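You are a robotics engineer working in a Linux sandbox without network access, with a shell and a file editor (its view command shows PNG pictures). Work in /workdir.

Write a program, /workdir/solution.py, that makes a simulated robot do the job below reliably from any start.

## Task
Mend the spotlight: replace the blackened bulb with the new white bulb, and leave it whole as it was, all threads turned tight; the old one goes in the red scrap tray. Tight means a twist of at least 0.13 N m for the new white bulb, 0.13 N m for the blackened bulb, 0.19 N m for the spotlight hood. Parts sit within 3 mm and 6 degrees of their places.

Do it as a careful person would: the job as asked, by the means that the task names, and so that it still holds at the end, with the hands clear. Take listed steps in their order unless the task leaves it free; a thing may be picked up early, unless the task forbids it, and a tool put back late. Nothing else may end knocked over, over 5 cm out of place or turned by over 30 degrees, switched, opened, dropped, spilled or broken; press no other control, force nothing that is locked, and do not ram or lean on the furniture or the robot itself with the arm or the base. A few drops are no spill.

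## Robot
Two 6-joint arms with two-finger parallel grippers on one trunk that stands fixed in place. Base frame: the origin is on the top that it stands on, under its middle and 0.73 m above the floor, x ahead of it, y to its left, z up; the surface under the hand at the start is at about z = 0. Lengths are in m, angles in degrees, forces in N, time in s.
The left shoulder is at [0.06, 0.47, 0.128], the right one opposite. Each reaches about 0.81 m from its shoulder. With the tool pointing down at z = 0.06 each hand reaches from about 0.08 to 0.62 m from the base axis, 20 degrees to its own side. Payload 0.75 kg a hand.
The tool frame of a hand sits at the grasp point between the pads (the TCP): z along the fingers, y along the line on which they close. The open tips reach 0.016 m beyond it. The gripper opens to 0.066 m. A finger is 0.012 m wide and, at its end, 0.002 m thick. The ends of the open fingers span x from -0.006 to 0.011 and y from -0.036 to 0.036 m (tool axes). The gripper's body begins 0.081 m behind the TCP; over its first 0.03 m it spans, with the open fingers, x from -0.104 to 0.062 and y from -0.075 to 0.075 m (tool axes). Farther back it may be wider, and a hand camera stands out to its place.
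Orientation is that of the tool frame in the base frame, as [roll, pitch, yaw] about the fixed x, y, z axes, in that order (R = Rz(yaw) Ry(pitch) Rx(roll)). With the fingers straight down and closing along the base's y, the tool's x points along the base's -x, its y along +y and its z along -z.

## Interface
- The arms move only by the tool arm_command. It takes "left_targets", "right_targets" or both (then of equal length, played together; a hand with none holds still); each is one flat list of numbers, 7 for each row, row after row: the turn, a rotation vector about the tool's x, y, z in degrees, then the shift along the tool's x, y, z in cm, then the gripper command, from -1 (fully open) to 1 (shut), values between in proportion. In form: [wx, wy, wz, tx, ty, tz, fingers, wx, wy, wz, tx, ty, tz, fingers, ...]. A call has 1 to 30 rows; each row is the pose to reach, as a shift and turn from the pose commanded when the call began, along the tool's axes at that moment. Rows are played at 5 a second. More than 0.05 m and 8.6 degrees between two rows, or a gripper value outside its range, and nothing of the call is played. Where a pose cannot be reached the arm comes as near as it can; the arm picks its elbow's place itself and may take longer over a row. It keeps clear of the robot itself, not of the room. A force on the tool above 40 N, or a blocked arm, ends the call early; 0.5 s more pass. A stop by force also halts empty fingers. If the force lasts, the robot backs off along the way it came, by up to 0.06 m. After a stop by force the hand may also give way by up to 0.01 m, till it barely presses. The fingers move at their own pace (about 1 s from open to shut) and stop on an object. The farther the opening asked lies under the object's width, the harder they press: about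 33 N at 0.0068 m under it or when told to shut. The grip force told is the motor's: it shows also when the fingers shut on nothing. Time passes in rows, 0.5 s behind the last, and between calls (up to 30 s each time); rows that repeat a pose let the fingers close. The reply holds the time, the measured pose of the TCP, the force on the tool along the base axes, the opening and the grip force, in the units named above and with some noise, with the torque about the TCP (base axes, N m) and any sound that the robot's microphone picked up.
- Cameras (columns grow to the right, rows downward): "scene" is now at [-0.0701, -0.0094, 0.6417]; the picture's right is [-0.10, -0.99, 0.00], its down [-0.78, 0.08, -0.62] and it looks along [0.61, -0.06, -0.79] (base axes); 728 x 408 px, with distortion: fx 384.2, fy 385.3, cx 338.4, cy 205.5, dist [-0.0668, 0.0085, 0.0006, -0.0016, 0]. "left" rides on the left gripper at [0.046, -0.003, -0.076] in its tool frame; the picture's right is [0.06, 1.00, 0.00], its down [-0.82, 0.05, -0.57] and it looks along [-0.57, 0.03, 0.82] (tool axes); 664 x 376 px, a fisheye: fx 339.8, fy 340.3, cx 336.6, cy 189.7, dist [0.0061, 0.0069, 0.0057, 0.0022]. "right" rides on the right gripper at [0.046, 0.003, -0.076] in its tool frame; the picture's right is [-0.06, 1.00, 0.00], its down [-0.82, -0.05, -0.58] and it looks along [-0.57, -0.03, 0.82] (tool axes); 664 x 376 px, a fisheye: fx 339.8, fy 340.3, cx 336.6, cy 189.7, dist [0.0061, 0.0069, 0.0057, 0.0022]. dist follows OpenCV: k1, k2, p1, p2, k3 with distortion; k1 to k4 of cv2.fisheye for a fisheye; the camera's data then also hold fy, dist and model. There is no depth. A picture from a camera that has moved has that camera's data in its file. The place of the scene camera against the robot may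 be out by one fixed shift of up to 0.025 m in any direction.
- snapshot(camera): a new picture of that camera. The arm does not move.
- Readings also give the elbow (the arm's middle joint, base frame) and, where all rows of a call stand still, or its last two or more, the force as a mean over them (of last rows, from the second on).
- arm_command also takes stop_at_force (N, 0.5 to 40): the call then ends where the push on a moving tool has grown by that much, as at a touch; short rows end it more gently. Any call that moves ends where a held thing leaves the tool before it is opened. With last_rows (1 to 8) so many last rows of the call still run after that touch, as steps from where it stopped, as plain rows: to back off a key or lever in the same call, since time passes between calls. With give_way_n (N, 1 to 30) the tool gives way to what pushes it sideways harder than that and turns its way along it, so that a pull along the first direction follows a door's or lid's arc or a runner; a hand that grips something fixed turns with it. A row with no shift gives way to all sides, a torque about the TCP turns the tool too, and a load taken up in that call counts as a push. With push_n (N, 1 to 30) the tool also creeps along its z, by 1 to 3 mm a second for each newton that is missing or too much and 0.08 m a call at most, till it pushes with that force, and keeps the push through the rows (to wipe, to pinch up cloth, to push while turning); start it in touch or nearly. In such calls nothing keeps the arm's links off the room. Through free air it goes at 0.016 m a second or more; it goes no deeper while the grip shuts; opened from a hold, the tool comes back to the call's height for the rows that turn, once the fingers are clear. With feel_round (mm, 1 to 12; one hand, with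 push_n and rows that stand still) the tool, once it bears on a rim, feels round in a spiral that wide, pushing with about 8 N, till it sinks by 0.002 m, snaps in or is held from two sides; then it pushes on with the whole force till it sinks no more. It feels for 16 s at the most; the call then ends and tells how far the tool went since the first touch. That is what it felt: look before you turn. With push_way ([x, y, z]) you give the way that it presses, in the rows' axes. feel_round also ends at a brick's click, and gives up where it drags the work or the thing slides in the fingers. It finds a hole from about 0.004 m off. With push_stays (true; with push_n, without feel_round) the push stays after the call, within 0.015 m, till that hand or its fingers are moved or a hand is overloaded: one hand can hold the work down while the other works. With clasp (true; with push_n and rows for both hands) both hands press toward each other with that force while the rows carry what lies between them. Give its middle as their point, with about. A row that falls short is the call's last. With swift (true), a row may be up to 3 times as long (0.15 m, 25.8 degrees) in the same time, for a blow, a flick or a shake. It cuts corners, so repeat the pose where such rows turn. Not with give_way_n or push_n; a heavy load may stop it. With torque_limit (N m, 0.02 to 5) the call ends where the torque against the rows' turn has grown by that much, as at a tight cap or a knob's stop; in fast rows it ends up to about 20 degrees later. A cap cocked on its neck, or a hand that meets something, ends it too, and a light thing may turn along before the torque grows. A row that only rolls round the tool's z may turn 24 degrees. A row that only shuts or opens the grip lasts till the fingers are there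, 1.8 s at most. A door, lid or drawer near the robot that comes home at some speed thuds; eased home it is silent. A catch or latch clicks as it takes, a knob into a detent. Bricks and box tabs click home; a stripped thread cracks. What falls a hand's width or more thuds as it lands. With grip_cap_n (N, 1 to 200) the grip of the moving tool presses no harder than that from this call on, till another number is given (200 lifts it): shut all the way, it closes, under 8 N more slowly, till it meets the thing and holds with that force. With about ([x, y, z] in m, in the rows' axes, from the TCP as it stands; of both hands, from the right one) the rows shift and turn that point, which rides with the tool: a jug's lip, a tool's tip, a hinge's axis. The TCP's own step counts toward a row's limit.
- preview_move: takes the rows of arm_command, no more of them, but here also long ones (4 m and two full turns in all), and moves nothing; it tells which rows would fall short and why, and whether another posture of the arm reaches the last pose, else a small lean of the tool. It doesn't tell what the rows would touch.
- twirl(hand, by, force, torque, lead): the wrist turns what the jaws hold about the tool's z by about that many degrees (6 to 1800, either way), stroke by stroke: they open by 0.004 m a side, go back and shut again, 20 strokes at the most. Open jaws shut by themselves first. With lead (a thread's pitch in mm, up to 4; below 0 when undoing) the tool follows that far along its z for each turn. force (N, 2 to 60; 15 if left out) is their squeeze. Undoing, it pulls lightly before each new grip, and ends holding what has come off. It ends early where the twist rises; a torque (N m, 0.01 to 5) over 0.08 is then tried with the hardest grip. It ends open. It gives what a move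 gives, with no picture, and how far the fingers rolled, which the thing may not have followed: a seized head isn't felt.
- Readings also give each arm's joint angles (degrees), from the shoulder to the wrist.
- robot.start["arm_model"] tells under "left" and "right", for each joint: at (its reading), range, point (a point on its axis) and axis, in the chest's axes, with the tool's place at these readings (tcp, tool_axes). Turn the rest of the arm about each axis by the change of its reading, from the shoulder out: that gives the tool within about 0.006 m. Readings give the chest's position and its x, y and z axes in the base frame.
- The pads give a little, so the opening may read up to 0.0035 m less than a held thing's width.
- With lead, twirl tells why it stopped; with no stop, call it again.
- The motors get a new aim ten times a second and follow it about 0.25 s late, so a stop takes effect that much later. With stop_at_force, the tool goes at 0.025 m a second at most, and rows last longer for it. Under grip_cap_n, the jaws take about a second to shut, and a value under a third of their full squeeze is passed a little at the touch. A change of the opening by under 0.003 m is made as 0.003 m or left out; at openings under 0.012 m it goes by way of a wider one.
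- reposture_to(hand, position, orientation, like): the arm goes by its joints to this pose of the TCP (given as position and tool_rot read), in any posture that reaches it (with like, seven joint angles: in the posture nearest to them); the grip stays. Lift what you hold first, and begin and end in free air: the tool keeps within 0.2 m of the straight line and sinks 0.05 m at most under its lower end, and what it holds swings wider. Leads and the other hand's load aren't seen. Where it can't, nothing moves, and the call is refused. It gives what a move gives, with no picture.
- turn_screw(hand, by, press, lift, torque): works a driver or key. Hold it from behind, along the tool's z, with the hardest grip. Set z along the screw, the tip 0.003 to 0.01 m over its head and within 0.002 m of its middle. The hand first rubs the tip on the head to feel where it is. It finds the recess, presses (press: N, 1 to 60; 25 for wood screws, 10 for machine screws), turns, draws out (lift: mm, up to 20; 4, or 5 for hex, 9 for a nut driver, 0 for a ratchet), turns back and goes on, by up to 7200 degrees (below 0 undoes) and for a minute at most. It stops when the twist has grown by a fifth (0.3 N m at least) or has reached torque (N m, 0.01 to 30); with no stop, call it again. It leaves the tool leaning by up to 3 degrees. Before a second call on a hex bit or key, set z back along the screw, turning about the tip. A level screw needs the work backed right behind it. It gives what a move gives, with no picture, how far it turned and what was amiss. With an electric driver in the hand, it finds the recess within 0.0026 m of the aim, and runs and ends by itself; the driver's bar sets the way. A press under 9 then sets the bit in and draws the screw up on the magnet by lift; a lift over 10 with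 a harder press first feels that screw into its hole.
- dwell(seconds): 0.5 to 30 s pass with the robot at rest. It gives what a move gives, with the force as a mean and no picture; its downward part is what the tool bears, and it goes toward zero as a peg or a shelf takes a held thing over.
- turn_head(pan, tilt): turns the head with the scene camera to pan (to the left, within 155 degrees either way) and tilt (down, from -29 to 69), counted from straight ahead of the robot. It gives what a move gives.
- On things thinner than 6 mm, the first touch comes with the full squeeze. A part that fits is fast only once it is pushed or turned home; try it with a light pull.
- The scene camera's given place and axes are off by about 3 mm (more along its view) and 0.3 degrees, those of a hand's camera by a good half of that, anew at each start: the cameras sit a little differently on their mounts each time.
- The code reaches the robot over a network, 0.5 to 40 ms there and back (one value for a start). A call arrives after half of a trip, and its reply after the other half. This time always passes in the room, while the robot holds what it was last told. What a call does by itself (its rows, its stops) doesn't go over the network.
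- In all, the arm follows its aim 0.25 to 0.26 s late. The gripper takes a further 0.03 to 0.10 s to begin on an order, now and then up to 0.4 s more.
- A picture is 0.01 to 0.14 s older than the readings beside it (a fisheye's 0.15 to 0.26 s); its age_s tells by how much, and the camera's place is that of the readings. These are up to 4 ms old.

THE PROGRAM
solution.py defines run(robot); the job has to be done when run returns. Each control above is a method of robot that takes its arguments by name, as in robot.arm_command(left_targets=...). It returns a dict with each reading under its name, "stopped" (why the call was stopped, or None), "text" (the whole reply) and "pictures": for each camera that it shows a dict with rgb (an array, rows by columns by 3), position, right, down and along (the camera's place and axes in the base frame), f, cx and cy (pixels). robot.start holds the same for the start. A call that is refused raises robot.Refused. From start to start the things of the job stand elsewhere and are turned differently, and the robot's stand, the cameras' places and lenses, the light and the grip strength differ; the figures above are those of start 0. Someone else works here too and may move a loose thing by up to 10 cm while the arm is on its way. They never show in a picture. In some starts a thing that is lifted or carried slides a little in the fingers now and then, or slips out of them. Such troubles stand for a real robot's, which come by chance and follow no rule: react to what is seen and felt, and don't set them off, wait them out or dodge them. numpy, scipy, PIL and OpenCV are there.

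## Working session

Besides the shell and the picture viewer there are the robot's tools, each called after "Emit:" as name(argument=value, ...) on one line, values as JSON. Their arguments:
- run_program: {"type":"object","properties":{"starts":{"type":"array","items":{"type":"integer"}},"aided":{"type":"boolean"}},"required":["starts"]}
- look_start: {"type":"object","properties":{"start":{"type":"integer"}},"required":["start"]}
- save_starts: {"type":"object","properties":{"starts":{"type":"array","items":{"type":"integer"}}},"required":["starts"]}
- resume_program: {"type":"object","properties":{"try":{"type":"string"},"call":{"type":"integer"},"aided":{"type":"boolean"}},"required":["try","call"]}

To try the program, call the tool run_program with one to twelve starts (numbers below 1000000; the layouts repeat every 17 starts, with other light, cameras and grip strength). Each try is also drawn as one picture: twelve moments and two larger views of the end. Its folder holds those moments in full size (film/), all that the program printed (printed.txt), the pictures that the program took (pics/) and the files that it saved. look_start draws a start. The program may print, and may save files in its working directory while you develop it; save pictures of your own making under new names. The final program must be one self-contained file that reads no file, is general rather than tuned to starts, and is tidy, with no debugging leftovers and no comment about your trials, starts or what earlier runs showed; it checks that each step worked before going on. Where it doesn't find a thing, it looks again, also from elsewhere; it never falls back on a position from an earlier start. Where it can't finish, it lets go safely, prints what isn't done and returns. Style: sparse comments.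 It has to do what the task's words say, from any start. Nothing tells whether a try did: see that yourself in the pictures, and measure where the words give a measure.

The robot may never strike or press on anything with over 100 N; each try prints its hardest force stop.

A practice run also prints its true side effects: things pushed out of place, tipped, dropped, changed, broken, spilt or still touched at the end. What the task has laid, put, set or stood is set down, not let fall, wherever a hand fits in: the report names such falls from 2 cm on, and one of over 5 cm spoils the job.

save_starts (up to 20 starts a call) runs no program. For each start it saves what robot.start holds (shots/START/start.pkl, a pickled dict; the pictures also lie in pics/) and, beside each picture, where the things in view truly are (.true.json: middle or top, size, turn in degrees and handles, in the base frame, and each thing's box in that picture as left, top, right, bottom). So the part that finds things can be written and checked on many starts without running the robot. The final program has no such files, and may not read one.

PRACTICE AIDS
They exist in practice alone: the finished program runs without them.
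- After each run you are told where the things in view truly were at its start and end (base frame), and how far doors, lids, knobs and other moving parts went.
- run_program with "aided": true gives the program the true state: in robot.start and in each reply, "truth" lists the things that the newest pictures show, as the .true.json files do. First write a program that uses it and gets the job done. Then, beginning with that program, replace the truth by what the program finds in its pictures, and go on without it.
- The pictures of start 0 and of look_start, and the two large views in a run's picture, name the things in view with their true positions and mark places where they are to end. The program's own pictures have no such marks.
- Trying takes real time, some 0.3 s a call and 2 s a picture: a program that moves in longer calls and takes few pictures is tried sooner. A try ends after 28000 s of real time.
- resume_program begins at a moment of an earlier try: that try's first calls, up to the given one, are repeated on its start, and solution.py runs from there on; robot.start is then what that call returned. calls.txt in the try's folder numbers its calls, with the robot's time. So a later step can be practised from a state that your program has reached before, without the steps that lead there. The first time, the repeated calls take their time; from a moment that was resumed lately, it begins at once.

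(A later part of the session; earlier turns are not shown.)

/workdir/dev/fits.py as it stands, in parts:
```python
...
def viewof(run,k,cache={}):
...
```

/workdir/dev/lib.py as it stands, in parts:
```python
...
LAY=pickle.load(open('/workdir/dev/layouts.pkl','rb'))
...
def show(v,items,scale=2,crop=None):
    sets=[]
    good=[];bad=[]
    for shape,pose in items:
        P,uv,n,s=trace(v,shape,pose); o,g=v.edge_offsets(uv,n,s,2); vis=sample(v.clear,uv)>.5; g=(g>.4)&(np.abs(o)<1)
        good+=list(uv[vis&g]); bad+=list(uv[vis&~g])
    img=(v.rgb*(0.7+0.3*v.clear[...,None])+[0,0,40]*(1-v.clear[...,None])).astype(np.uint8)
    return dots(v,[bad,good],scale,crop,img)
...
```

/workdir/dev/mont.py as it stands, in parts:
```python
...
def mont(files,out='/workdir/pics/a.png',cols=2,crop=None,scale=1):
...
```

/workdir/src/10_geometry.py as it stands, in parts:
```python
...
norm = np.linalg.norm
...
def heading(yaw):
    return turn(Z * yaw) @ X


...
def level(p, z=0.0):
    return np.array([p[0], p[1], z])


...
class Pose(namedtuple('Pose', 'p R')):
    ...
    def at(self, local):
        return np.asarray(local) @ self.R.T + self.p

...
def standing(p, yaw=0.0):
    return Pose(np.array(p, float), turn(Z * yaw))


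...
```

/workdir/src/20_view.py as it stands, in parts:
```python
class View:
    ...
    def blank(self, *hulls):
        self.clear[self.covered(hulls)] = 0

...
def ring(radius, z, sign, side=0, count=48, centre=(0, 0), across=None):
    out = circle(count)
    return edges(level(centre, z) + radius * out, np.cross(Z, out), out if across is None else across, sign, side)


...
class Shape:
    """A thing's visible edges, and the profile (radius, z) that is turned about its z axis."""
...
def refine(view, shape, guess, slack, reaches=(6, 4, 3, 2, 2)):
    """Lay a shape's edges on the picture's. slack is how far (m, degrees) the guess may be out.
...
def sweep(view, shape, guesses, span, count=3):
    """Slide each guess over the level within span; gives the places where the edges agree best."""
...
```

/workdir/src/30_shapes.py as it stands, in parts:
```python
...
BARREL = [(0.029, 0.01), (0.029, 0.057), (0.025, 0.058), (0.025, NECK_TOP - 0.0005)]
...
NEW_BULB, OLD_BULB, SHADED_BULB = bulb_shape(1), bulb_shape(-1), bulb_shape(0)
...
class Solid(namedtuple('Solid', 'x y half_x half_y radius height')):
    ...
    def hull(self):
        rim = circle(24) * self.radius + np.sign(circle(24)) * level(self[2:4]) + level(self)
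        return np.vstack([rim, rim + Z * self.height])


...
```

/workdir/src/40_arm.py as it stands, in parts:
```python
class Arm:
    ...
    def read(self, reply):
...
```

Emit:
run_program(starts=[10,1,5,6], aided=true)

```text
start 10: the program ran to its end; ended at 219 s after 174 calls; force stops 0; side effects: spot can is still touched; picture: runs/023_start10/film.png
truly, at the start (base frame, m): swivel spotlight middle [0.321, -0.035, 0.034], turned -93.0 degrees; frosted lens middle [0.276, -0.032, 0.099], turned -93.0 degrees; new white bulb middle [0.215, -0.262, 0.018], turned 46.0 degrees; spotlight hood middle [0.276, -0.032, 0.086], turned -93.0 degrees; dud tray top [0.291, 0.182, 0.004], turned -121.0 degrees; red scrap tray middle [0.291, 0.182, 0.015], turned -121.0 degrees; bulb board middle [0.254, -0.228, 0.015], turned -60.0 degrees; leaflet middle [0.565, 0.008, 0.133], turned -96.0 degrees
truly, at the end (base frame, m): swivel spotlight middle [0.321, -0.035, 0.034], turned -93.0 degrees; reflector collar middle [0.403, -0.277, 0.014], turned -133.0 degrees; frosted lens middle [0.403, -0.277, 0.031], turned -133.0 degrees; new white bulb middle [0.215, -0.262, 0.018], turned 46.0 degrees; spotlight hood middle [0.122, -0.127, 0.026], turned -87.0 degrees; blackened bulb middle [0.276, -0.032, 0.058], turned -93.0 degrees; dud tray top [0.291, 0.182, 0.004], turned -121.0 degrees; bulb board middle [0.254, -0.228, 0.015], turned -60.0 degrees; red scrap tray middle [0.291, 0.182, 0.015], turned -121.0 degrees; yellow napkin middle [0.287, 0.592, 0.023], its own corners [[0.274, 0.602, 0.007], [0.323, 0.527, 0.005], [0.292, 0.556, 0.046], [0.3, 0.644, 0.005]], 15% lying open; white linen tub middle [0.3, 0.595, 0.015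], turned -90.0 degrees; leaflet middle [0.565, 0.008, 0.133], turned -96.0 degrees
CRASH Trouble('the fingers missed the blackened bulb') scrap:1171 fetch:1134 take_off:1067 grasp:1036 close_in:1028

start 1: the program ran to its end; ended at 335 s after 237 calls; force stops 0; side effects: new bulb is still touched; picture: runs/023_start1/film.png
truly, at the start (base frame, m): swivel spotlight middle [0.165, -0.058, 0.034], turned -90.0 degrees; frosted lens middle [0.12, -0.058, 0.099], turned -90.0 degrees; new white bulb middle [0.215, -0.256, 0.018], turned -43.0 degrees; spotlight hood middle [0.12, -0.058, 0.086], turned -90.0 degrees; dud tray top [0.287, 0.208, 0.004], turned -95.0 degrees; bulb board middle [0.271, -0.258, 0.015], turned -74.0 degrees; red scrap tray middle [0.287, 0.208, 0.015], turned -95.0 degrees; leaflet middle [0.56, 0.023, 0.133], turned -106.0 degrees
truly, at the end (base frame, m): swivel spotlight middle [0.165, -0.059, 0.034], turned -89.0 degrees; reflector collar middle [0.073, -0.253, 0.014], turned -77.0 degrees; frosted lens middle [0.073, -0.253, 0.031], turned -77.0 degrees; new white bulb middle [0.12, -0.055, 0.093], turned 12.0 degrees; blackened bulb middle [0.29, 0.231, 0.019], turned -120.0 degrees; dud tray top [0.287, 0.208, 0.004], turned -95.0 degrees; yellow napkin middle [0.287, 0.592, 0.023], its own corners [[0.274, 0.602, 0.007], [0.323, 0.527, 0.005], [0.292, 0.556, 0.046], [0.3, 0.644, 0.005]], 15% lying open; bulb board middle [0.271, -0.258, 0.015], turned -74.0 degrees; white linen tub middle [0.3, 0.595, 0.015], turned -90.0 degrees; red scrap tray middle [0.287, 0.208, 0.015], turned -95.0 degrees; leaflet middle [0.56, 0.023, 0.133], turned -106.0 degrees
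CRASH Trouble('the spotlight is not where it was') stand_bulb:1230 sight_lamp_past:956

start 5: the program ran to its end; ended at 586 s after 485 calls; force stops 0; side effects: none; picture: runs/023_start5/film.png
truly, at the start (base frame, m): swivel spotlight middle [0.311, -0.023, 0.034], turned -96.0 degrees; frosted lens middle [0.266, -0.019, 0.099], turned -96.0 degrees; new white bulb middle [0.301, -0.199, 0.015], turned -110.0 degrees; spotlight hood middle [0.266, -0.019, 0.086], turned -96.0 degrees; dud tray top [0.288, 0.179, 0.004], turned -70.0 degrees; red scrap tray middle [0.288, 0.179, 0.015], turned -70.0 degrees; leaflet middle [0.573, -0.023, 0.133], turned -99.0 degrees; bulb board middle [0.208, -0.236, 0.015], turned -69.0 degrees
truly, at the end (base frame, m): swivel spotlight middle [0.31, -0.024, 0.034], turned -96.0 degrees; frosted lens middle [0.265, -0.019, 0.099], turned -49.0 degrees; spotlight hood middle [0.265, -0.019, 0.086], turned -58.0 degrees; blackened bulb middle [0.287, 0.19, 0.019], turned -106.0 degrees; dud tray top [0.288, 0.179, 0.004], turned -70.0 degrees; yellow napkin middle [0.287, 0.592, 0.023], its own corners [[0.274, 0.602, 0.007], [0.323, 0.527, 0.005], [0.292, 0.556, 0.046], [0.3, 0.644, 0.005]], 15% lying open; white linen tub middle [0.3, 0.595, 0.015], turned -90.0 degrees; bulb board middle [0.208, -0.236, 0.015], turned -69.0 degrees; red scrap tray middle [0.288, 0.179, 0.015], turned -70.0 degrees

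start 6: the program ran to its end; ended at 336 s after 238 calls; force stops 0; side effects: new bulb is still touched; picture: runs/023_start6/film.png
truly, at the start (base frame, m): swivel spotlight middle [0.302, -0.016, 0.034], turned -95.0 degrees; frosted lens middle [0.257, -0.012, 0.099], turned -95.0 degrees; new white bulb middle [0.173, -0.197, 0.018], turned 19.0 degrees; spotlight hood middle [0.257, -0.012, 0.086], turned -95.0 degrees; dud tray top [0.25, 0.246, 0.004], turned -110.0 degrees; leaflet middle [0.529, 0.015, 0.133], turned -89.0 degrees; bulb board middle [0.225, -0.187, 0.015], turned -99.0 degrees; red scrap tray middle [0.25, 0.246, 0.015], turned -110.0 degrees
truly, at the end (base frame, m): swivel spotlight middle [0.302, -0.016, 0.034], turned -95.0 degrees; reflector collar middle [0.266, -0.32, 0.014], turned -138.0 degrees; frosted lens middle [0.266, -0.32, 0.031], turned -138.0 degrees; new white bulb middle [0.253, -0.008, 0.09], turned 152.0 degrees; spotlight hood middle [0.358, -0.241, 0.026], turned -138.0 degrees; blackened bulb middle [0.254, 0.285, 0.019], turned -124.0 degrees; dud tray top [0.25, 0.246, 0.004], turned -110.0 degrees; bulb board middle [0.225, -0.187, 0.015], turned -99.0 degrees; red scrap tray middle [0.25, 0.246, 0.015], turned -110.0 degrees; leaflet middle [0.529, 0.015, 0.133], turned -89.0 degrees; yellow napkin middle [0.237, 0.642, 0.023], its own corners [[0.224, 0.652, 0.007], [0.273, 0.577, 0.005], [0.242, 0.606, 0.046], [0.25, 0.694, 0.005]], 15% lying open; white linen tub middle [0.25, 0.645, 0.015], turned -90.0 degrees
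CRASH Trouble('the spotlight is not where it was') stand_bulb:1230 sight_lamp_past:956
```

```bash
cd /workdir; sed -n '/pick new/,$p' runs/023_start5/log.txt | grep -v "settle\|trim\|  feel" | cut -c1-150
```

```text
c205 p21 t280 pick new bulb right 54 [-inf -inf -inf -inf -inf -inf -inf -inf -inf -0.4547]
c210 p22 t288 sight new bulb 0.7307 [ 269.5 -189.4    5.9] [ 0.5 -0.2  1.6] 73.03
c213 p23 t292 sight new bulb 0.6806 [ 269.4 -190.3    6.2] [-0.107 -0.841  0.22 ] 73.07
c216 p23 t294 shut new bulb 0.0378 [ 2.2 -0.2  3.5] [ 0.1  1.1 -2.3]
c221 p24 t303 held new bulb 0.7993 [ 0.6  0.5 -2.4] 0.8324
c221 p24 t303 lamp 0.7521 [260.1 -17.4  66.8] [260.6 -19.    0. ] 0.04411
c228 p25 t314 held new bulb 0.7398 [-0.129 -0.035 -0.066] 0.2752
c228 p25 t314 lamp 0.6963 [258.7 -16.3  66.4] [260.6 -19.    0. ] 0.4545
c231 p26 t316 held new bulb 0.7153 [ 0.077  0.116 -0.05 ] 0.2132
c231 p26 t316 lamp 0.6569 [259.1 -16.5  66.2] [260.6 -19.    0. ] 0.4753
c242 p26 t324 tip [ 1.3 -1.  33.9]
c250 p27 t338 lamp+ new bulb 0.82 7.5 [260.5 -16.8  89.3] -5.814 0.09772
c254 p28 t342 lamp+ new bulb 0.6906 7.5 [260.7 -16.7  89.2] -5.846 0.03825
c256 p28 t344 shut new bulb 0.0375 [-1.2 -1.4  1. ] [-0.412 -0.252 -0.977]
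c259 p28 t347   roll 150 98.74 0.03578 [ 0.2 -3.5  7.9] 0.0375 [260.8 -17.   91.6]
c261 p28 t352   roll -253.8 -154.2 -0.009207 [-0.7 -2.3 -0.2] 0.0513 [260.1 -16.7  86.7]
c263 p29 t353 lamp+ new bulb 0.7201 6 [260.5 -16.6  89.6] -5.724 0.3328
c273 p29 t361 shut new bulb 0.0373 [0.6 1.4 1.8] [-0.3 -0.3 -2.5]
c274 p29 t365   roll 305 149.3 0.01267 [-0.4  1.4  0.1] 0.0373 [260.8 -17.4  88.2]
c276 p29 t369   roll -305.2 -154.9 -0.04937 [ 0.1 -0.7  0.4] 0.0513 [260.5 -18.3  86.7]
c278 p30 t370 lamp+ new bulb 0.734 3.75 [260.5 -16.6  89.7] -5.798 0.2262
c281 p30 t373 shut new bulb 0.0375 [-1.1 -2.3  4.4] [0.047 0.178 0.045]
c282 p30 t377   roll 304.8 149.4 0.02649 [-1.2  0.7  2.6] 0.0375 [260.4 -17.7  88.4]
c284 p30 t382   roll -304.5 -154.3 -0.009636 [-1.9 -2.6  0.5] 0.0505 [258.9 -18.5  86.5]
c286 p31 t383 lamp+ new bulb 0.7289 1.5 [260.5 -16.5  89.5] -5.833 0.2438
c294 p31 t390 shut new bulb 0.0373 [1.8 0.8 0. ] [-0.3  0.   2.6]
c295 p31 t393   roll 305 148.9 0.1454 [-1.  -0.8 -0.2] 0.0373 [260.5 -17.6  89.3]
c297 p31 t398   roll -305 -154.4 0.006951 [ 0.6  3.4 -0.8] 0.0513 [260.5 -15.2  91.5]
c299 p32 t399 lamp+ new bulb 0.7372 -1.5 [260.1 -16.8  89.9] -5.607 0.2697
c305 p32 t404 shut new bulb 0.0375 [1.1 2.7 0.4] [-0.9 -0.3  2.9]
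c306 p32 t405 REPLY stopped in row 3 (right hand): the torque grew by the amount asked; the commanded pose is now the measured one []
c306 p32 t405   roll 304.2 -140.5 -0.1616 [ 0.  -1.1  2.4] 0.0373 [260.  -17.2  88.9]
c307 p32 t406   roll 3 -140 0.1507 [-0.4 -1.8  0.1] 0.0373 [260.  -17.2  88.9]
c308 p32 t406   roll 3 -137.4 0.1917 [ 0.3  0.2 -0.3] 0.0373 [260.  -17.2  88.9]
c309 p32 t407   roll 3 -134.4 0.1906 [0.7 1.2 0.7] 0.0373 [259.9 -17.2  88.9]
c310 p32 t408   roll 3 -131.3 0.2598 [0.7 1.7 0.1] 0.0373 [259.9 -17.2  88.9]
c311 p32 t409   roll 3 -128.6 0.2195 [-0.3  1.2 -0.5] 0.0373 [259.9 -17.1  88.8]
c312 p32 t409   roll 3 -125.5 0.2691 [1.3 2.4 0.5] 0.0373 [259.9 -17.1  88.8]
c313 p32 t410   roll 3 -123.7 0.4202 [ 1.1  1.2 -0.8] 0.0373 [259.8 -17.1  88.8]
c316 p33 t412 lamp+ new bulb 0.7613 -1.5 [260.7 -16.7  89.7] -5.683 0.2513
c318 p33 t416 pick lens right 0 [1.991]
c322 p34 t423 sight lens 0.8153 [  59.3 -239.3   -0. ] [-0.32   0.065  0.222] 0.003427
c326 p35 t427 sight lens 0.7425 [  59.6 -239.5   -0.2] [ 0.326 -0.235 -0.213] 0.01442
c330 p35 t430 shut lens 0.0475 [-0.9  0.3  1.4] [-0.1 -0.2 -1.4]
c335 p36 t438 held lens 0.743 [-0.1  0.  -1.3] 0.2411
c335 p36 t438 lamp 0.7536 [259.6 -18.   68. ] [260.7 -16.7   0. ] 0.1455
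c340 p37 t442 held lens 0.7294 [-0.144  0.005  0.092] 0.1038
c340 p37 t442 lamp 0.8966 [260.7 -16.8  67.4] [260.7 -16.7   0. ] 0.2731
c360 p37 t457 base [-0.   0.4 66.7]
c363 p38 t460 lamp+ lens 0.7737 -0.75 [260.7 -16.9  89.9] -5.512 0.5714
c365 p38 t462 pick hood right 0 [1.993]
c369 p39 t467 sight hood 0.8355 [ 109.  -128.5    0. ] [-0.669  0.084 -0.086] 0.01508
c372 p40 t470 sight hood 0.7781 [ 109.4 -128.6   -0.1] [ 0.444 -0.071 -0.164] 0.03529
c380 p40 t477 shut hood 0.057 [-1.4 -2.1  1.9] [-0.4 -1.  -1.7]
c385 p41 t483 held hood 0.7821 [ 0.3 -0.2 -2.1] 0.6809
c385 p41 t483 lamp 0.8136 [259.7 -17.5  66.8] [260.7 -17.    0. ] 0.3799
c389 p42 t487 held hood 0.7705 [ 0.008 -0.021  0.011] 0.02928
c389 p42 t487 lamp 0.8911 [260.3 -16.9  67.4] [260.7 -17.    0. ] 0.2233
c414 p42 t506 base [ 0.3 -0.8 64.6]
c416 p42 t508   roll 150 98.21 0.03365 [-1.3 -2.5  6.2] 0.057 [259.9 -16.8 102.2]
c418 p42 t513   roll -253.2 -153.9 0.01046 [-0.8 -1.7  0.3] 0.0659 [260.3 -16.4  97.2]
c420 p43 t514 lamp+ hood 0.6963 4.5 [260.6 -16.6  89. ] -5.831 0.2475
c430 p43 t522 shut hood 0.0567 [ 2.2  4.6 -0.3] [ 0.337 -0.465  0.512]
c433 p43 t526   roll 150 -5.338 0.09816 [-1.5 -4.6  5.1] 0.0567 [259.9 -17.4 104.1]
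c435 p43 t530   roll -149.7 -153.7 0.01838 [-0.8  0.7  1.1] 0.0659 [259.9 -16.6 100.8]
c437 p44 t530 lamp+ hood 0.6883 3.75 [260.3 -16.8  89.4] -5.822 0.1536
c446 p44 t538 shut hood 0.057 [-0.8 -4.2  0.8] [ 0.052 -0.1    0.789]
c447 p44 t542   roll 303.9 149.4 0.04492 [ 0.5 -0.8  1.2] 0.057 [260.3 -16.9 104.4]
c449 p44 t547   roll -305.1 -154.6 0.04054 [ 0.5 -1.2 -0.7] 0.0659 [259.8 -16.  103.6]
c451 p45 t548 lamp+ hood 0.6971 2.25 [260.4 -16.6  89.4] -5.67 0.1984
c459 p45 t554 shut hood 0.0567 [1.2 1.8 3.1] [ 0.717 -0.262  0.603]
c460 p45 t558   roll 305.1 149.3 0.04815 [-0.4 -1.6 -0.2] 0.0567 [260.3 -17.2 102.3]
c462 p45 t563   roll -305 -154.8 -0.01741 [-0.7 -1.9 -0.9] 0.0659 [259.6 -17.6 101.4]
c464 p46 t564 lamp+ hood 0.7295 1.5 [260.6 -16.7  88.9] -5.884 0.2022
c469 p46 t569 shut hood 0.0564 [-0.4 -2.1  0.1] [-0.    -0.122  0.451]
c470 p46 t571 REPLY stopped in row 11 (right hand): the torque grew by the amount asked; the commanded pose is now the measured one []
c470 p46 t571   roll 304.8 11.28 -0.275 [0.8 4.6 1.1] 0.0567 [260.5 -16.9 101.3]
c471 p46 t572   roll 3 11.19 0.1509 [ 0.1  0.1 -0.6] 0.0564 [260.4 -16.9 101.3]
c472 p46 t573   roll 3 13.19 0.3524 [0.9 0.  0.9] 0.0564 [260.4 -16.8 101.3]
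c473 p46 t574   roll 3 16.17 0.3649 [ 0.9 -0.2  0.3] 0.0564 [260.4 -16.9 101.3]
c474 p46 t574   roll 3 18.91 0.4057 [ 0.9 -0.9  0. ] 0.0564 [260.4 -16.9 101.3]
c475 p46 t575   roll 3 21.7 0.376 [ 0.3 -0.9  0.1] 0.0564 [260.4 -16.8 101.3]
c476 p46 t576   roll 3 23.53 0.5524 [ 0.6 -0.8  0.3] 0.0564 [260.4 -16.9 101.3]
c479 p47 t578 lamp+ hood 0.7847 0 [260.1 -17.3  89.7] -5.741 0.1829
c485 p48 t586 best_of [0.92 0.54 0.44]
c485 p48 t586 tray [0.134 0.143]
c485 p48 t586 best_of [0.98 0.11]
c485 p48 t586 survey [ 0.26  -0.017  0.   ] -5.789 [0.282 0.184 0.   ] [ 0.201 -0.235  0.   ]
c485 p48 t586 END cpu 22.18
```

```bash
cd /workdir && tail -22 runs/023_start10/log.txt | cut -c1-150; for s in 1 6; do grep -v "settle\|trim\|  feel" runs/023_start$s/log.txt | tail -7 | cut -c1-150; done
```

```text
c146 p20 t189   feel [-0. -0.] -2.32 [-0.2  0.6  0.7]
c147 p20 t190   feel [-0. -0.] -3.324 [-0.6 -0.6  0.5]
c148 p20 t190   feel [-0. -0.] -5.534 [0.7 0.1 1.8]
c149 p20 t191   feel [-0. -0.] -7.44 [0.2 0.  1. ]
c150 p20 t192   feel [-0. -0.] -9.152 [1.1 0.9 1.1]
c151 p20 t192   feel [-0. -0.] -9.456 [-1.3 -0.6  7.9]
c151 p20 t192 touch [ 2.2 -0.3 -1.2]
c159 p21 t205 lamp+ blackened bulb 0.7825 -0.75 [281.9 -31.7  89.9] -4.143 0.3576
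c160 p21 t206   settle [-0.  -0.4 -3. ] [-0.217  0.064 -0.111] [1.9 4.  0.8]
c161 p21 t207   settle [-0.644 -0.351  0.793] [-0.02  -0.237 -0.006] [-0.5  0.4 -1.6]
c164 p22 t211 lamp+ blackened bulb 0.7618 -0.75 [282.1 -31.7  89.3] -4.244 0.2167
c165 p22 t212   settle [ 0.469 -0.55  -0.782] [ 0.176 -0.071 -0.009] [0.6 0.2 1. ]
c166 p22 t212   trim [-0.2 -0.4 -1.2] [ 0.176  0.028 -0.009] [-0.1 -1.4  0.1]
c167 p22 t213   trim [-0.2 -0.4 -1.5] [ 0.076  0.029 -0.008] [-1.  -1.5 -0.1]
c168 p22 t214   trim [-0.3 -0.5 -1.6] [ 0.075  0.029 -0.008] [-0.8 -1.3  1.1]
c169 p22 t214   trim [-1.3 -0.1 -2.3] [ 0.278  0.327 -0.012] [-1.1  0.2  0.6]
c170 p22 t215   trim [-0.9  0.6 -2.6] [ 0.377  0.227 -0.015] [-1.1 -1.6  1.1]
c171 p22 t216   trim [-0.6 -0.  -3.3] [ 0.177  0.227 -0.014] [-1.1 -4.1  0.3]
c172 p22 t217   trim [ 0.3 -0.6 -3.9] [-0.13  -0.272 -0.014] [-1.7 -3.1  0.5]
c173 p22 t218 shut blackened bulb 0.0491 [-0.3 -1.  -0.3] [ 0.1 -0.1 -3.9]
c174 p22 t219 CRASH Trouble('the fingers missed the blackened bulb') scrap:1171 fetch:1134 take_off:1067 grasp:1036 close_in:1028
c174 p22 t219 END cpu 11.8
c225 p23 t316 shut new bulb 0.0376 [-0.6 -1.2  1.2] [ 1.6 -0.2 -4.5]
c230 p24 t324 held new bulb 0.7224 [ 2.  -0.2 -4.9] 0.3954
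c230 p24 t324 lamp 0.8618 [109.6 -46.5  66. ] [105.1 -51.3   0. ] 0.3112
c237 p25 t334 held new bulb 0.6146 [-0.068 -0.235  0.203] 0.3338
c237 p25 t334 lamp 0.08903 [108.2 -38.   68.3] [109.6 -46.5   0. ] 0.03159
c237 p25 t334 CRASH Trouble('the spotlight is not where it was') stand_bulb:1230 sight_lamp_past:956
c237 p25 t334 END cpu 15.55
c226 p25 t323 lamp 0.8725 [259.9 -10.3  68. ] [260.3 -11.4   0. ] 0.2075
c232 p26 t332 held new bulb 0.7287 [ 0.008  0.026 -0.286] 0.1471
c232 p26 t332 lamp 0.4639 [253.5  -7.3  67.5] [260.3 -11.4   0. ] 0.5082
c238 p27 t336 held new bulb 0.7487 [-0.06   0.097  0.065] 0.1399
c238 p27 t336 lamp 0.2472 [262.9  -9.1  69.1] [260.3 -11.4   0. ] 0.2827
c238 p27 t336 CRASH Trouble('the spotlight is not where it was') stand_bulb:1230 sight_lamp_past:956
c238 p27 t336 END cpu 16.16
```

```bash
cd /workdir/dev && python fits.py 023_start1:24 25 023_start6:26 27 023_start5:25 37 cols=2 scale=1
```

```text
(no output)
```

View /workdir/pics/a.png

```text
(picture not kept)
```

```bash
cd /workdir/dev && cat > d1.py <<'E'
from fits import *
out=[]
for run,k,l0 in [('021_start1',26,(.1087,-.0465)),('023_start1',25,(.1096,-.0465)),('023_start6',26,(.2603,-.0114)),('023_start6',27,(.2603,-.0114)),('023_start5',25,(.2606,-.019)),('023_start5',26,(.2606,-.019)),('020_start10',35,(.283,-.032)),('020_start10',36,(.283,-.032))]:
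    v=viewof(run,k); b=v.fits[0][1]; v.blank(b.at(NEW_BULB.hull()))
    T=v.truth; tl=T['swivel spotlight'] if 'swivel spotlight' in T else LAY[int(run.split('start')[1])]['swivel spotlight']
    ta=np.array(tl['centre'])-0.045*heading(tl['yaw']+90); rel=np.array(T['new white bulb']['centre'])-level(ta)
    for sg in (0,1):
        NECK=Shape(BARREL,[ring(0.0291,0.0572,0,count=96),ring(0.0251,0.0675,0,count=96),ring(0.0215,0.0678,sg,count=200)])
        G=[standing(level(l0,z)) for z in np.arange(-4,5,2)/1000]
        F=[refine(v,NECK,s,(0.003,0.5),(4,3,2,2)) for s in sweep(v,NECK,G,0.007,16)]
        F.sort(key=lambda f:-f[1]); P,sc=F[0]
        sec=next((f[1] for f in F if norm(f[0].at(Z*.068)-P.at(Z*.068))>.002),0)
        print(run,k,sg,round(sc,2),round(sec,2),'shift',(1000*(P.at(Z*.068)-level(l0,.068))).round(1),'err',(1000*(b.at(Z*.032)-P.at(Z*.068)+Z*.068-rel)).round(1))
    out.append(show(v,[(NECK,P)],2,(220,0,440,100)))
mont(out,cols=3,scale=1)
E
python d1.py
```

```text
021_start1 26 0 0.47 0.44 shift [ 8.1 -3.2 -4. ] err [-7.5  0.5 -3.8]
021_start1 26 1 0.58 0.22 shift [ 2.4 -2.4 -7.1] err [-1.8 -0.4 -0.7]
023_start1 25 0 0.59 0.55 shift [ 2.1 -3.4 -6. ] err [-2.1 -1.4 -1.7]
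023_start1 25 1 0.38 0.32 shift [ 5.6 -1.5 -3.6] err [-5.6 -3.3 -4.1]
023_start6 26 0 0.7 0.51 shift [-4.2  0.2 -3.4] err [ 1.7  0.3 -1. ]
023_start6 26 1 0.69 0.48 shift [-4.2  0.3 -3.4] err [ 1.7  0.3 -1. ]
023_start6 27 0 0.73 0.56 shift [-3.7 -0.3 -3.6] err [ 0.9 -0.2 -0.7]
023_start6 27 1 0.7 0.46 shift [-3.8 -0.3 -3.5] err [ 1.1 -0.2 -0.7]
023_start5 25 0 0.79 0.75 shift [-1.9  2.7 -1.5] err [ 1.9 -0.8 -1.2]
023_start5 25 1 0.79 0.75 shift [-1.9  2.7 -1.5] err [ 1.9 -0.8 -1.2]
023_start5 26 0 0.74 0.57 shift [-1.7  2.6 -1.7] err [ 1.6 -0.5 -1. ]
023_start5 26 1 0.74 0.52 shift [-1.7  2.6 -1.7] err [ 1.6 -0.5 -1. ]
020_start10 35 0 0.76 0.61 shift [0.6 1.3 0.4] err [ 1.  -1.3 -1.3]
020_start10 35 1 0.72 0.5 shift [0.6 1.3 0.4] err [ 1.1 -1.3 -1.3]
020_start10 36 0 0.76 0.64 shift [0.6 1.2 0.7] err [ 0.9 -2.1 -0.6]
020_start10 36 1 0.74 0.47 shift [0.6 1.2 0.7] err [ 0.9 -2.1 -0.6]
```

View /workdir/pics/a.png

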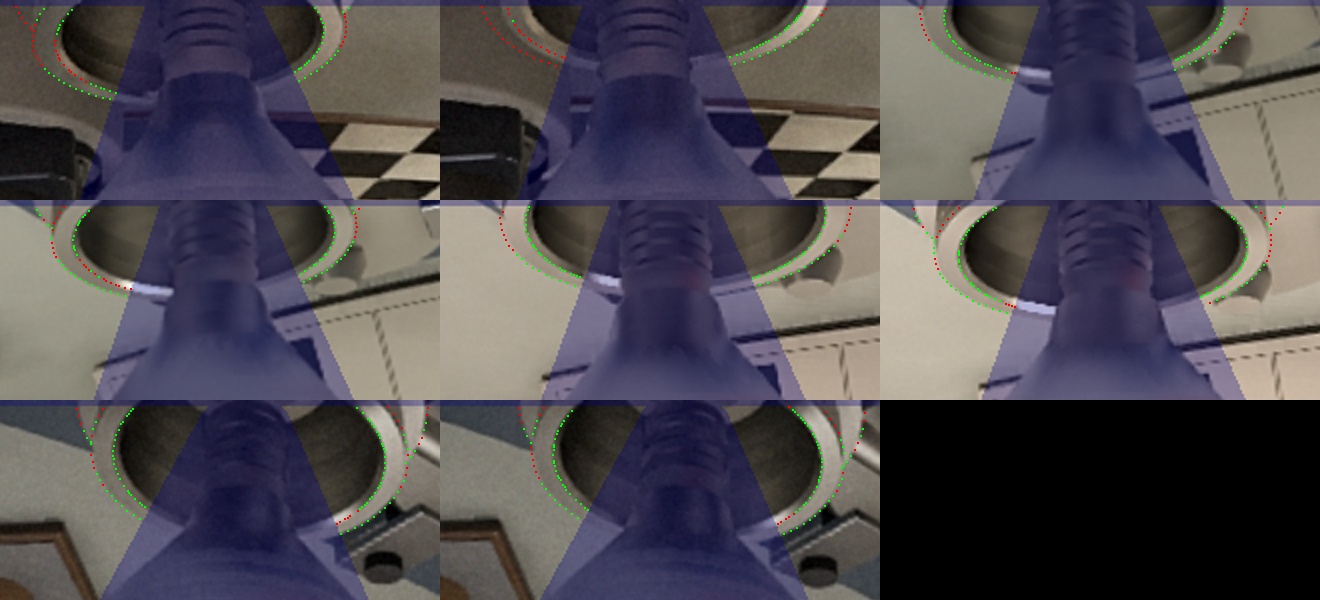

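```bash
cd /workdir/dev && cat > d1.py <<'E'
from fits import *
out=[]
for run,k,l0 in [('021_start1',26,(.1087,-.0465)),('023_start1',25,(.1096,-.0465)),('023_start6',26,(.2603,-.0114)),('023_start6',27,(.2603,-.0114)),('023_start5',25,(.2606,-.019)),('023_start5',26,(.2606,-.019)),('020_start10',35,(.283,-.032)),('020_start10',36,(.283,-.032))]:
    v=viewof(run,k); b=v.fits[0][1]; H=b.at(NEW_BULB.hull()); v.blank(*(H[i:i+48] for i in range(0,len(H)-24,24)))
    T=v.truth; tl=T['swivel spotlight'] if 'swivel spotlight' in T else LAY[int(run.split('start')[1])]['swivel spotlight']
    ta=np.array(tl['centre'])-0.045*heading(tl['yaw']+90); rel=np.array(T['new white bulb']['centre'])-level(ta); print(run,k,end=' ')
    for r1,r2,sl in ((.0215,.0251,.003),(.0217,.0254,.005)):
        NECK=Shape(BARREL,[ring(r2,0.0675,0,count=96),ring(r1,0.0678,1,count=200)])
        G=[standing(level(l0,z)) for z in np.arange(-9,10,1.5)/1000]; t=time.time()
        F=[refine(v,NECK,s,(sl,0.5),(6,4,3,2,2)) for s in sweep(v,NECK,G,0.007,24)]
        F.sort(key=lambda f:-f[1]); P,sc=F[0]
        sec=next((f[1] for f in F if norm(f[0].at(Z*.068)-P.at(Z*.068))>.002),0)
        print(round(sc,2),round(sec,2),'err',(1000*(b.at(Z*.032)-P.at(Z*.068)+Z*.068-rel)).round(1),end=' | ')
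    print(round(time.time()-t,1))
    out.append(show(v,[(NECK,P)],2,(220,0,440,100)))
mont(out,cols=3,scale=1)
E
python d1.py
```

```text
021_start1 26 0.67 0.57 err [-1.7 -0.3 -0.6] | 0.67 0.39 err [-0.6 -0.2 -0. ] | 0.3
023_start1 25 0.74 0.62 err [-0.1 -0.9 -0.8] | 0.73 0.62 err [ 1.3 -0.6  0. ] | 0.4
023_start6 26 0.74 0.67 err [ 1.8  0.2 -1.1] | 0.67 0.61 err [-3.1  3.4  3.4] | 0.3
023_start6 27 0.66 0.65 err [-2.2  1.9  2.6] | 0.65 0.64 err [-1.7  0.9  1.5] | 0.3
023_start5 25 0.78 0.71 err [ 1.9 -0.8 -1.2] | 0.76 0.72 err [ 1.3 -0.4 -0.7] | 0.3
023_start5 26 0.71 0.69 err [ 1.7 -0.5 -1. ] | 0.71 0.69 err [ 1.  -0.1 -0.6] | 0.3
020_start10 35 0.72 0.56 err [ 1.1 -1.4 -1.4] | 0.72 0.56 err [ 0.7 -0.6 -0.6] | 0.3
020_start10 36 0.73 0.56 err [ 0.9 -2.1 -0.6] | 0.72 0.56 err [ 0.5 -1.4  0.1] | 0.3
```

```bash
cd /workdir/dev && grep " lamp " ../runs/020_start10/log.txt; python - <<'E'
s=open('d1.py').read()
s=s.replace("for r1,r2,sl in ((.0215,.0251,.003),(.0217,.0254,.005)):","for r1,r2,sl,pl,ch in ((.0215,.0251,.003,0,0),(.0215,.0251,.003,1,0),(.0218,.0252,.003,1,1)):")
s=s.replace("[ring(r2,0.0675,0,count=96),ring(r1,0.0678,1,count=200)]","PLATE*pl+[ring(0.0291,0.0572,0,count=150),ring(r2,0.0675,0,count=150),ring(r1,0.0678,1,count=150)]+ch*[ring(0.021,0.067,1,count=150)]")
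open('d1.py','w').write(s)
E
python d1.py
```

```text
c292 p34 t384 lamp 0.6813 [283.9 -32.3  49.4] 0.779
c303 p35 t395 lamp 0.7356 [284.  -31.1  50.2] 0.791
c312 p36 t402 lamp 0.7449 [284.1 -31.5  50.4] 0.8302
021_start1 26 0.65 0.56 err [-1.7 -0.3 -0.7] | 0.56 0.44 err [-1.7 -0.3 -0.7] | 0.55 0.39 err [-0.5 -0.2  0. ] | 0.7
023_start1 25 0.71 0.55 err [ 0.5 -0.8 -0.5] | 0.47 0.37 err [ 0.5 -0.8 -0.5] | 0.5 0.28 err [ 0.6 -0.8 -0.3] | 0.7
023_start6 26 0.72 0.69 err [ 1.7  0.3 -1. ] | 0.56 0.55 err [ 2.   0.2 -1. ] | 0.6 0.57 err [-0.1  1.5  0.1] | 0.6
023_start6 27 0.65 0.6 err [ 1.1 -0.3 -0.8] | 0.54 0.52 err [-0.9  0.3  1. ] | 0.56 0.55 err [-1.9  1.   1.6] | 0.6
023_start5 25 0.77 0.71 err [ 1.9 -0.8 -1.2] | 0.63 0.58 err [ 1.9 -0.8 -1.2] | 0.66 0.54 err [ 0.4  0.1 -0.3] | 0.7
023_start5 26 0.67 0.61 err [ 1.5 -0.4 -0.9] | 0.53 0.47 err [ 1.5 -0.4 -0.9] | 0.57 0.48 err [ 0.6  0.2 -0.4] | 0.6
020_start10 35 0.72 0.58 err [ 1.  -1.2 -1.1] | 0.55 0.45 err [ 1.1 -1.3 -1.3] | 0.59 0.4 err [ 0.6 -0.4 -0.4] | 0.7
020_start10 36 0.71 0.57 err [ 0.9 -2.1 -0.6] | 0.56 0.45 err [ 0.9 -2.1 -0.6] | 0.59 0.41 err [ 0.3 -1.   0.4] | 0.7
```

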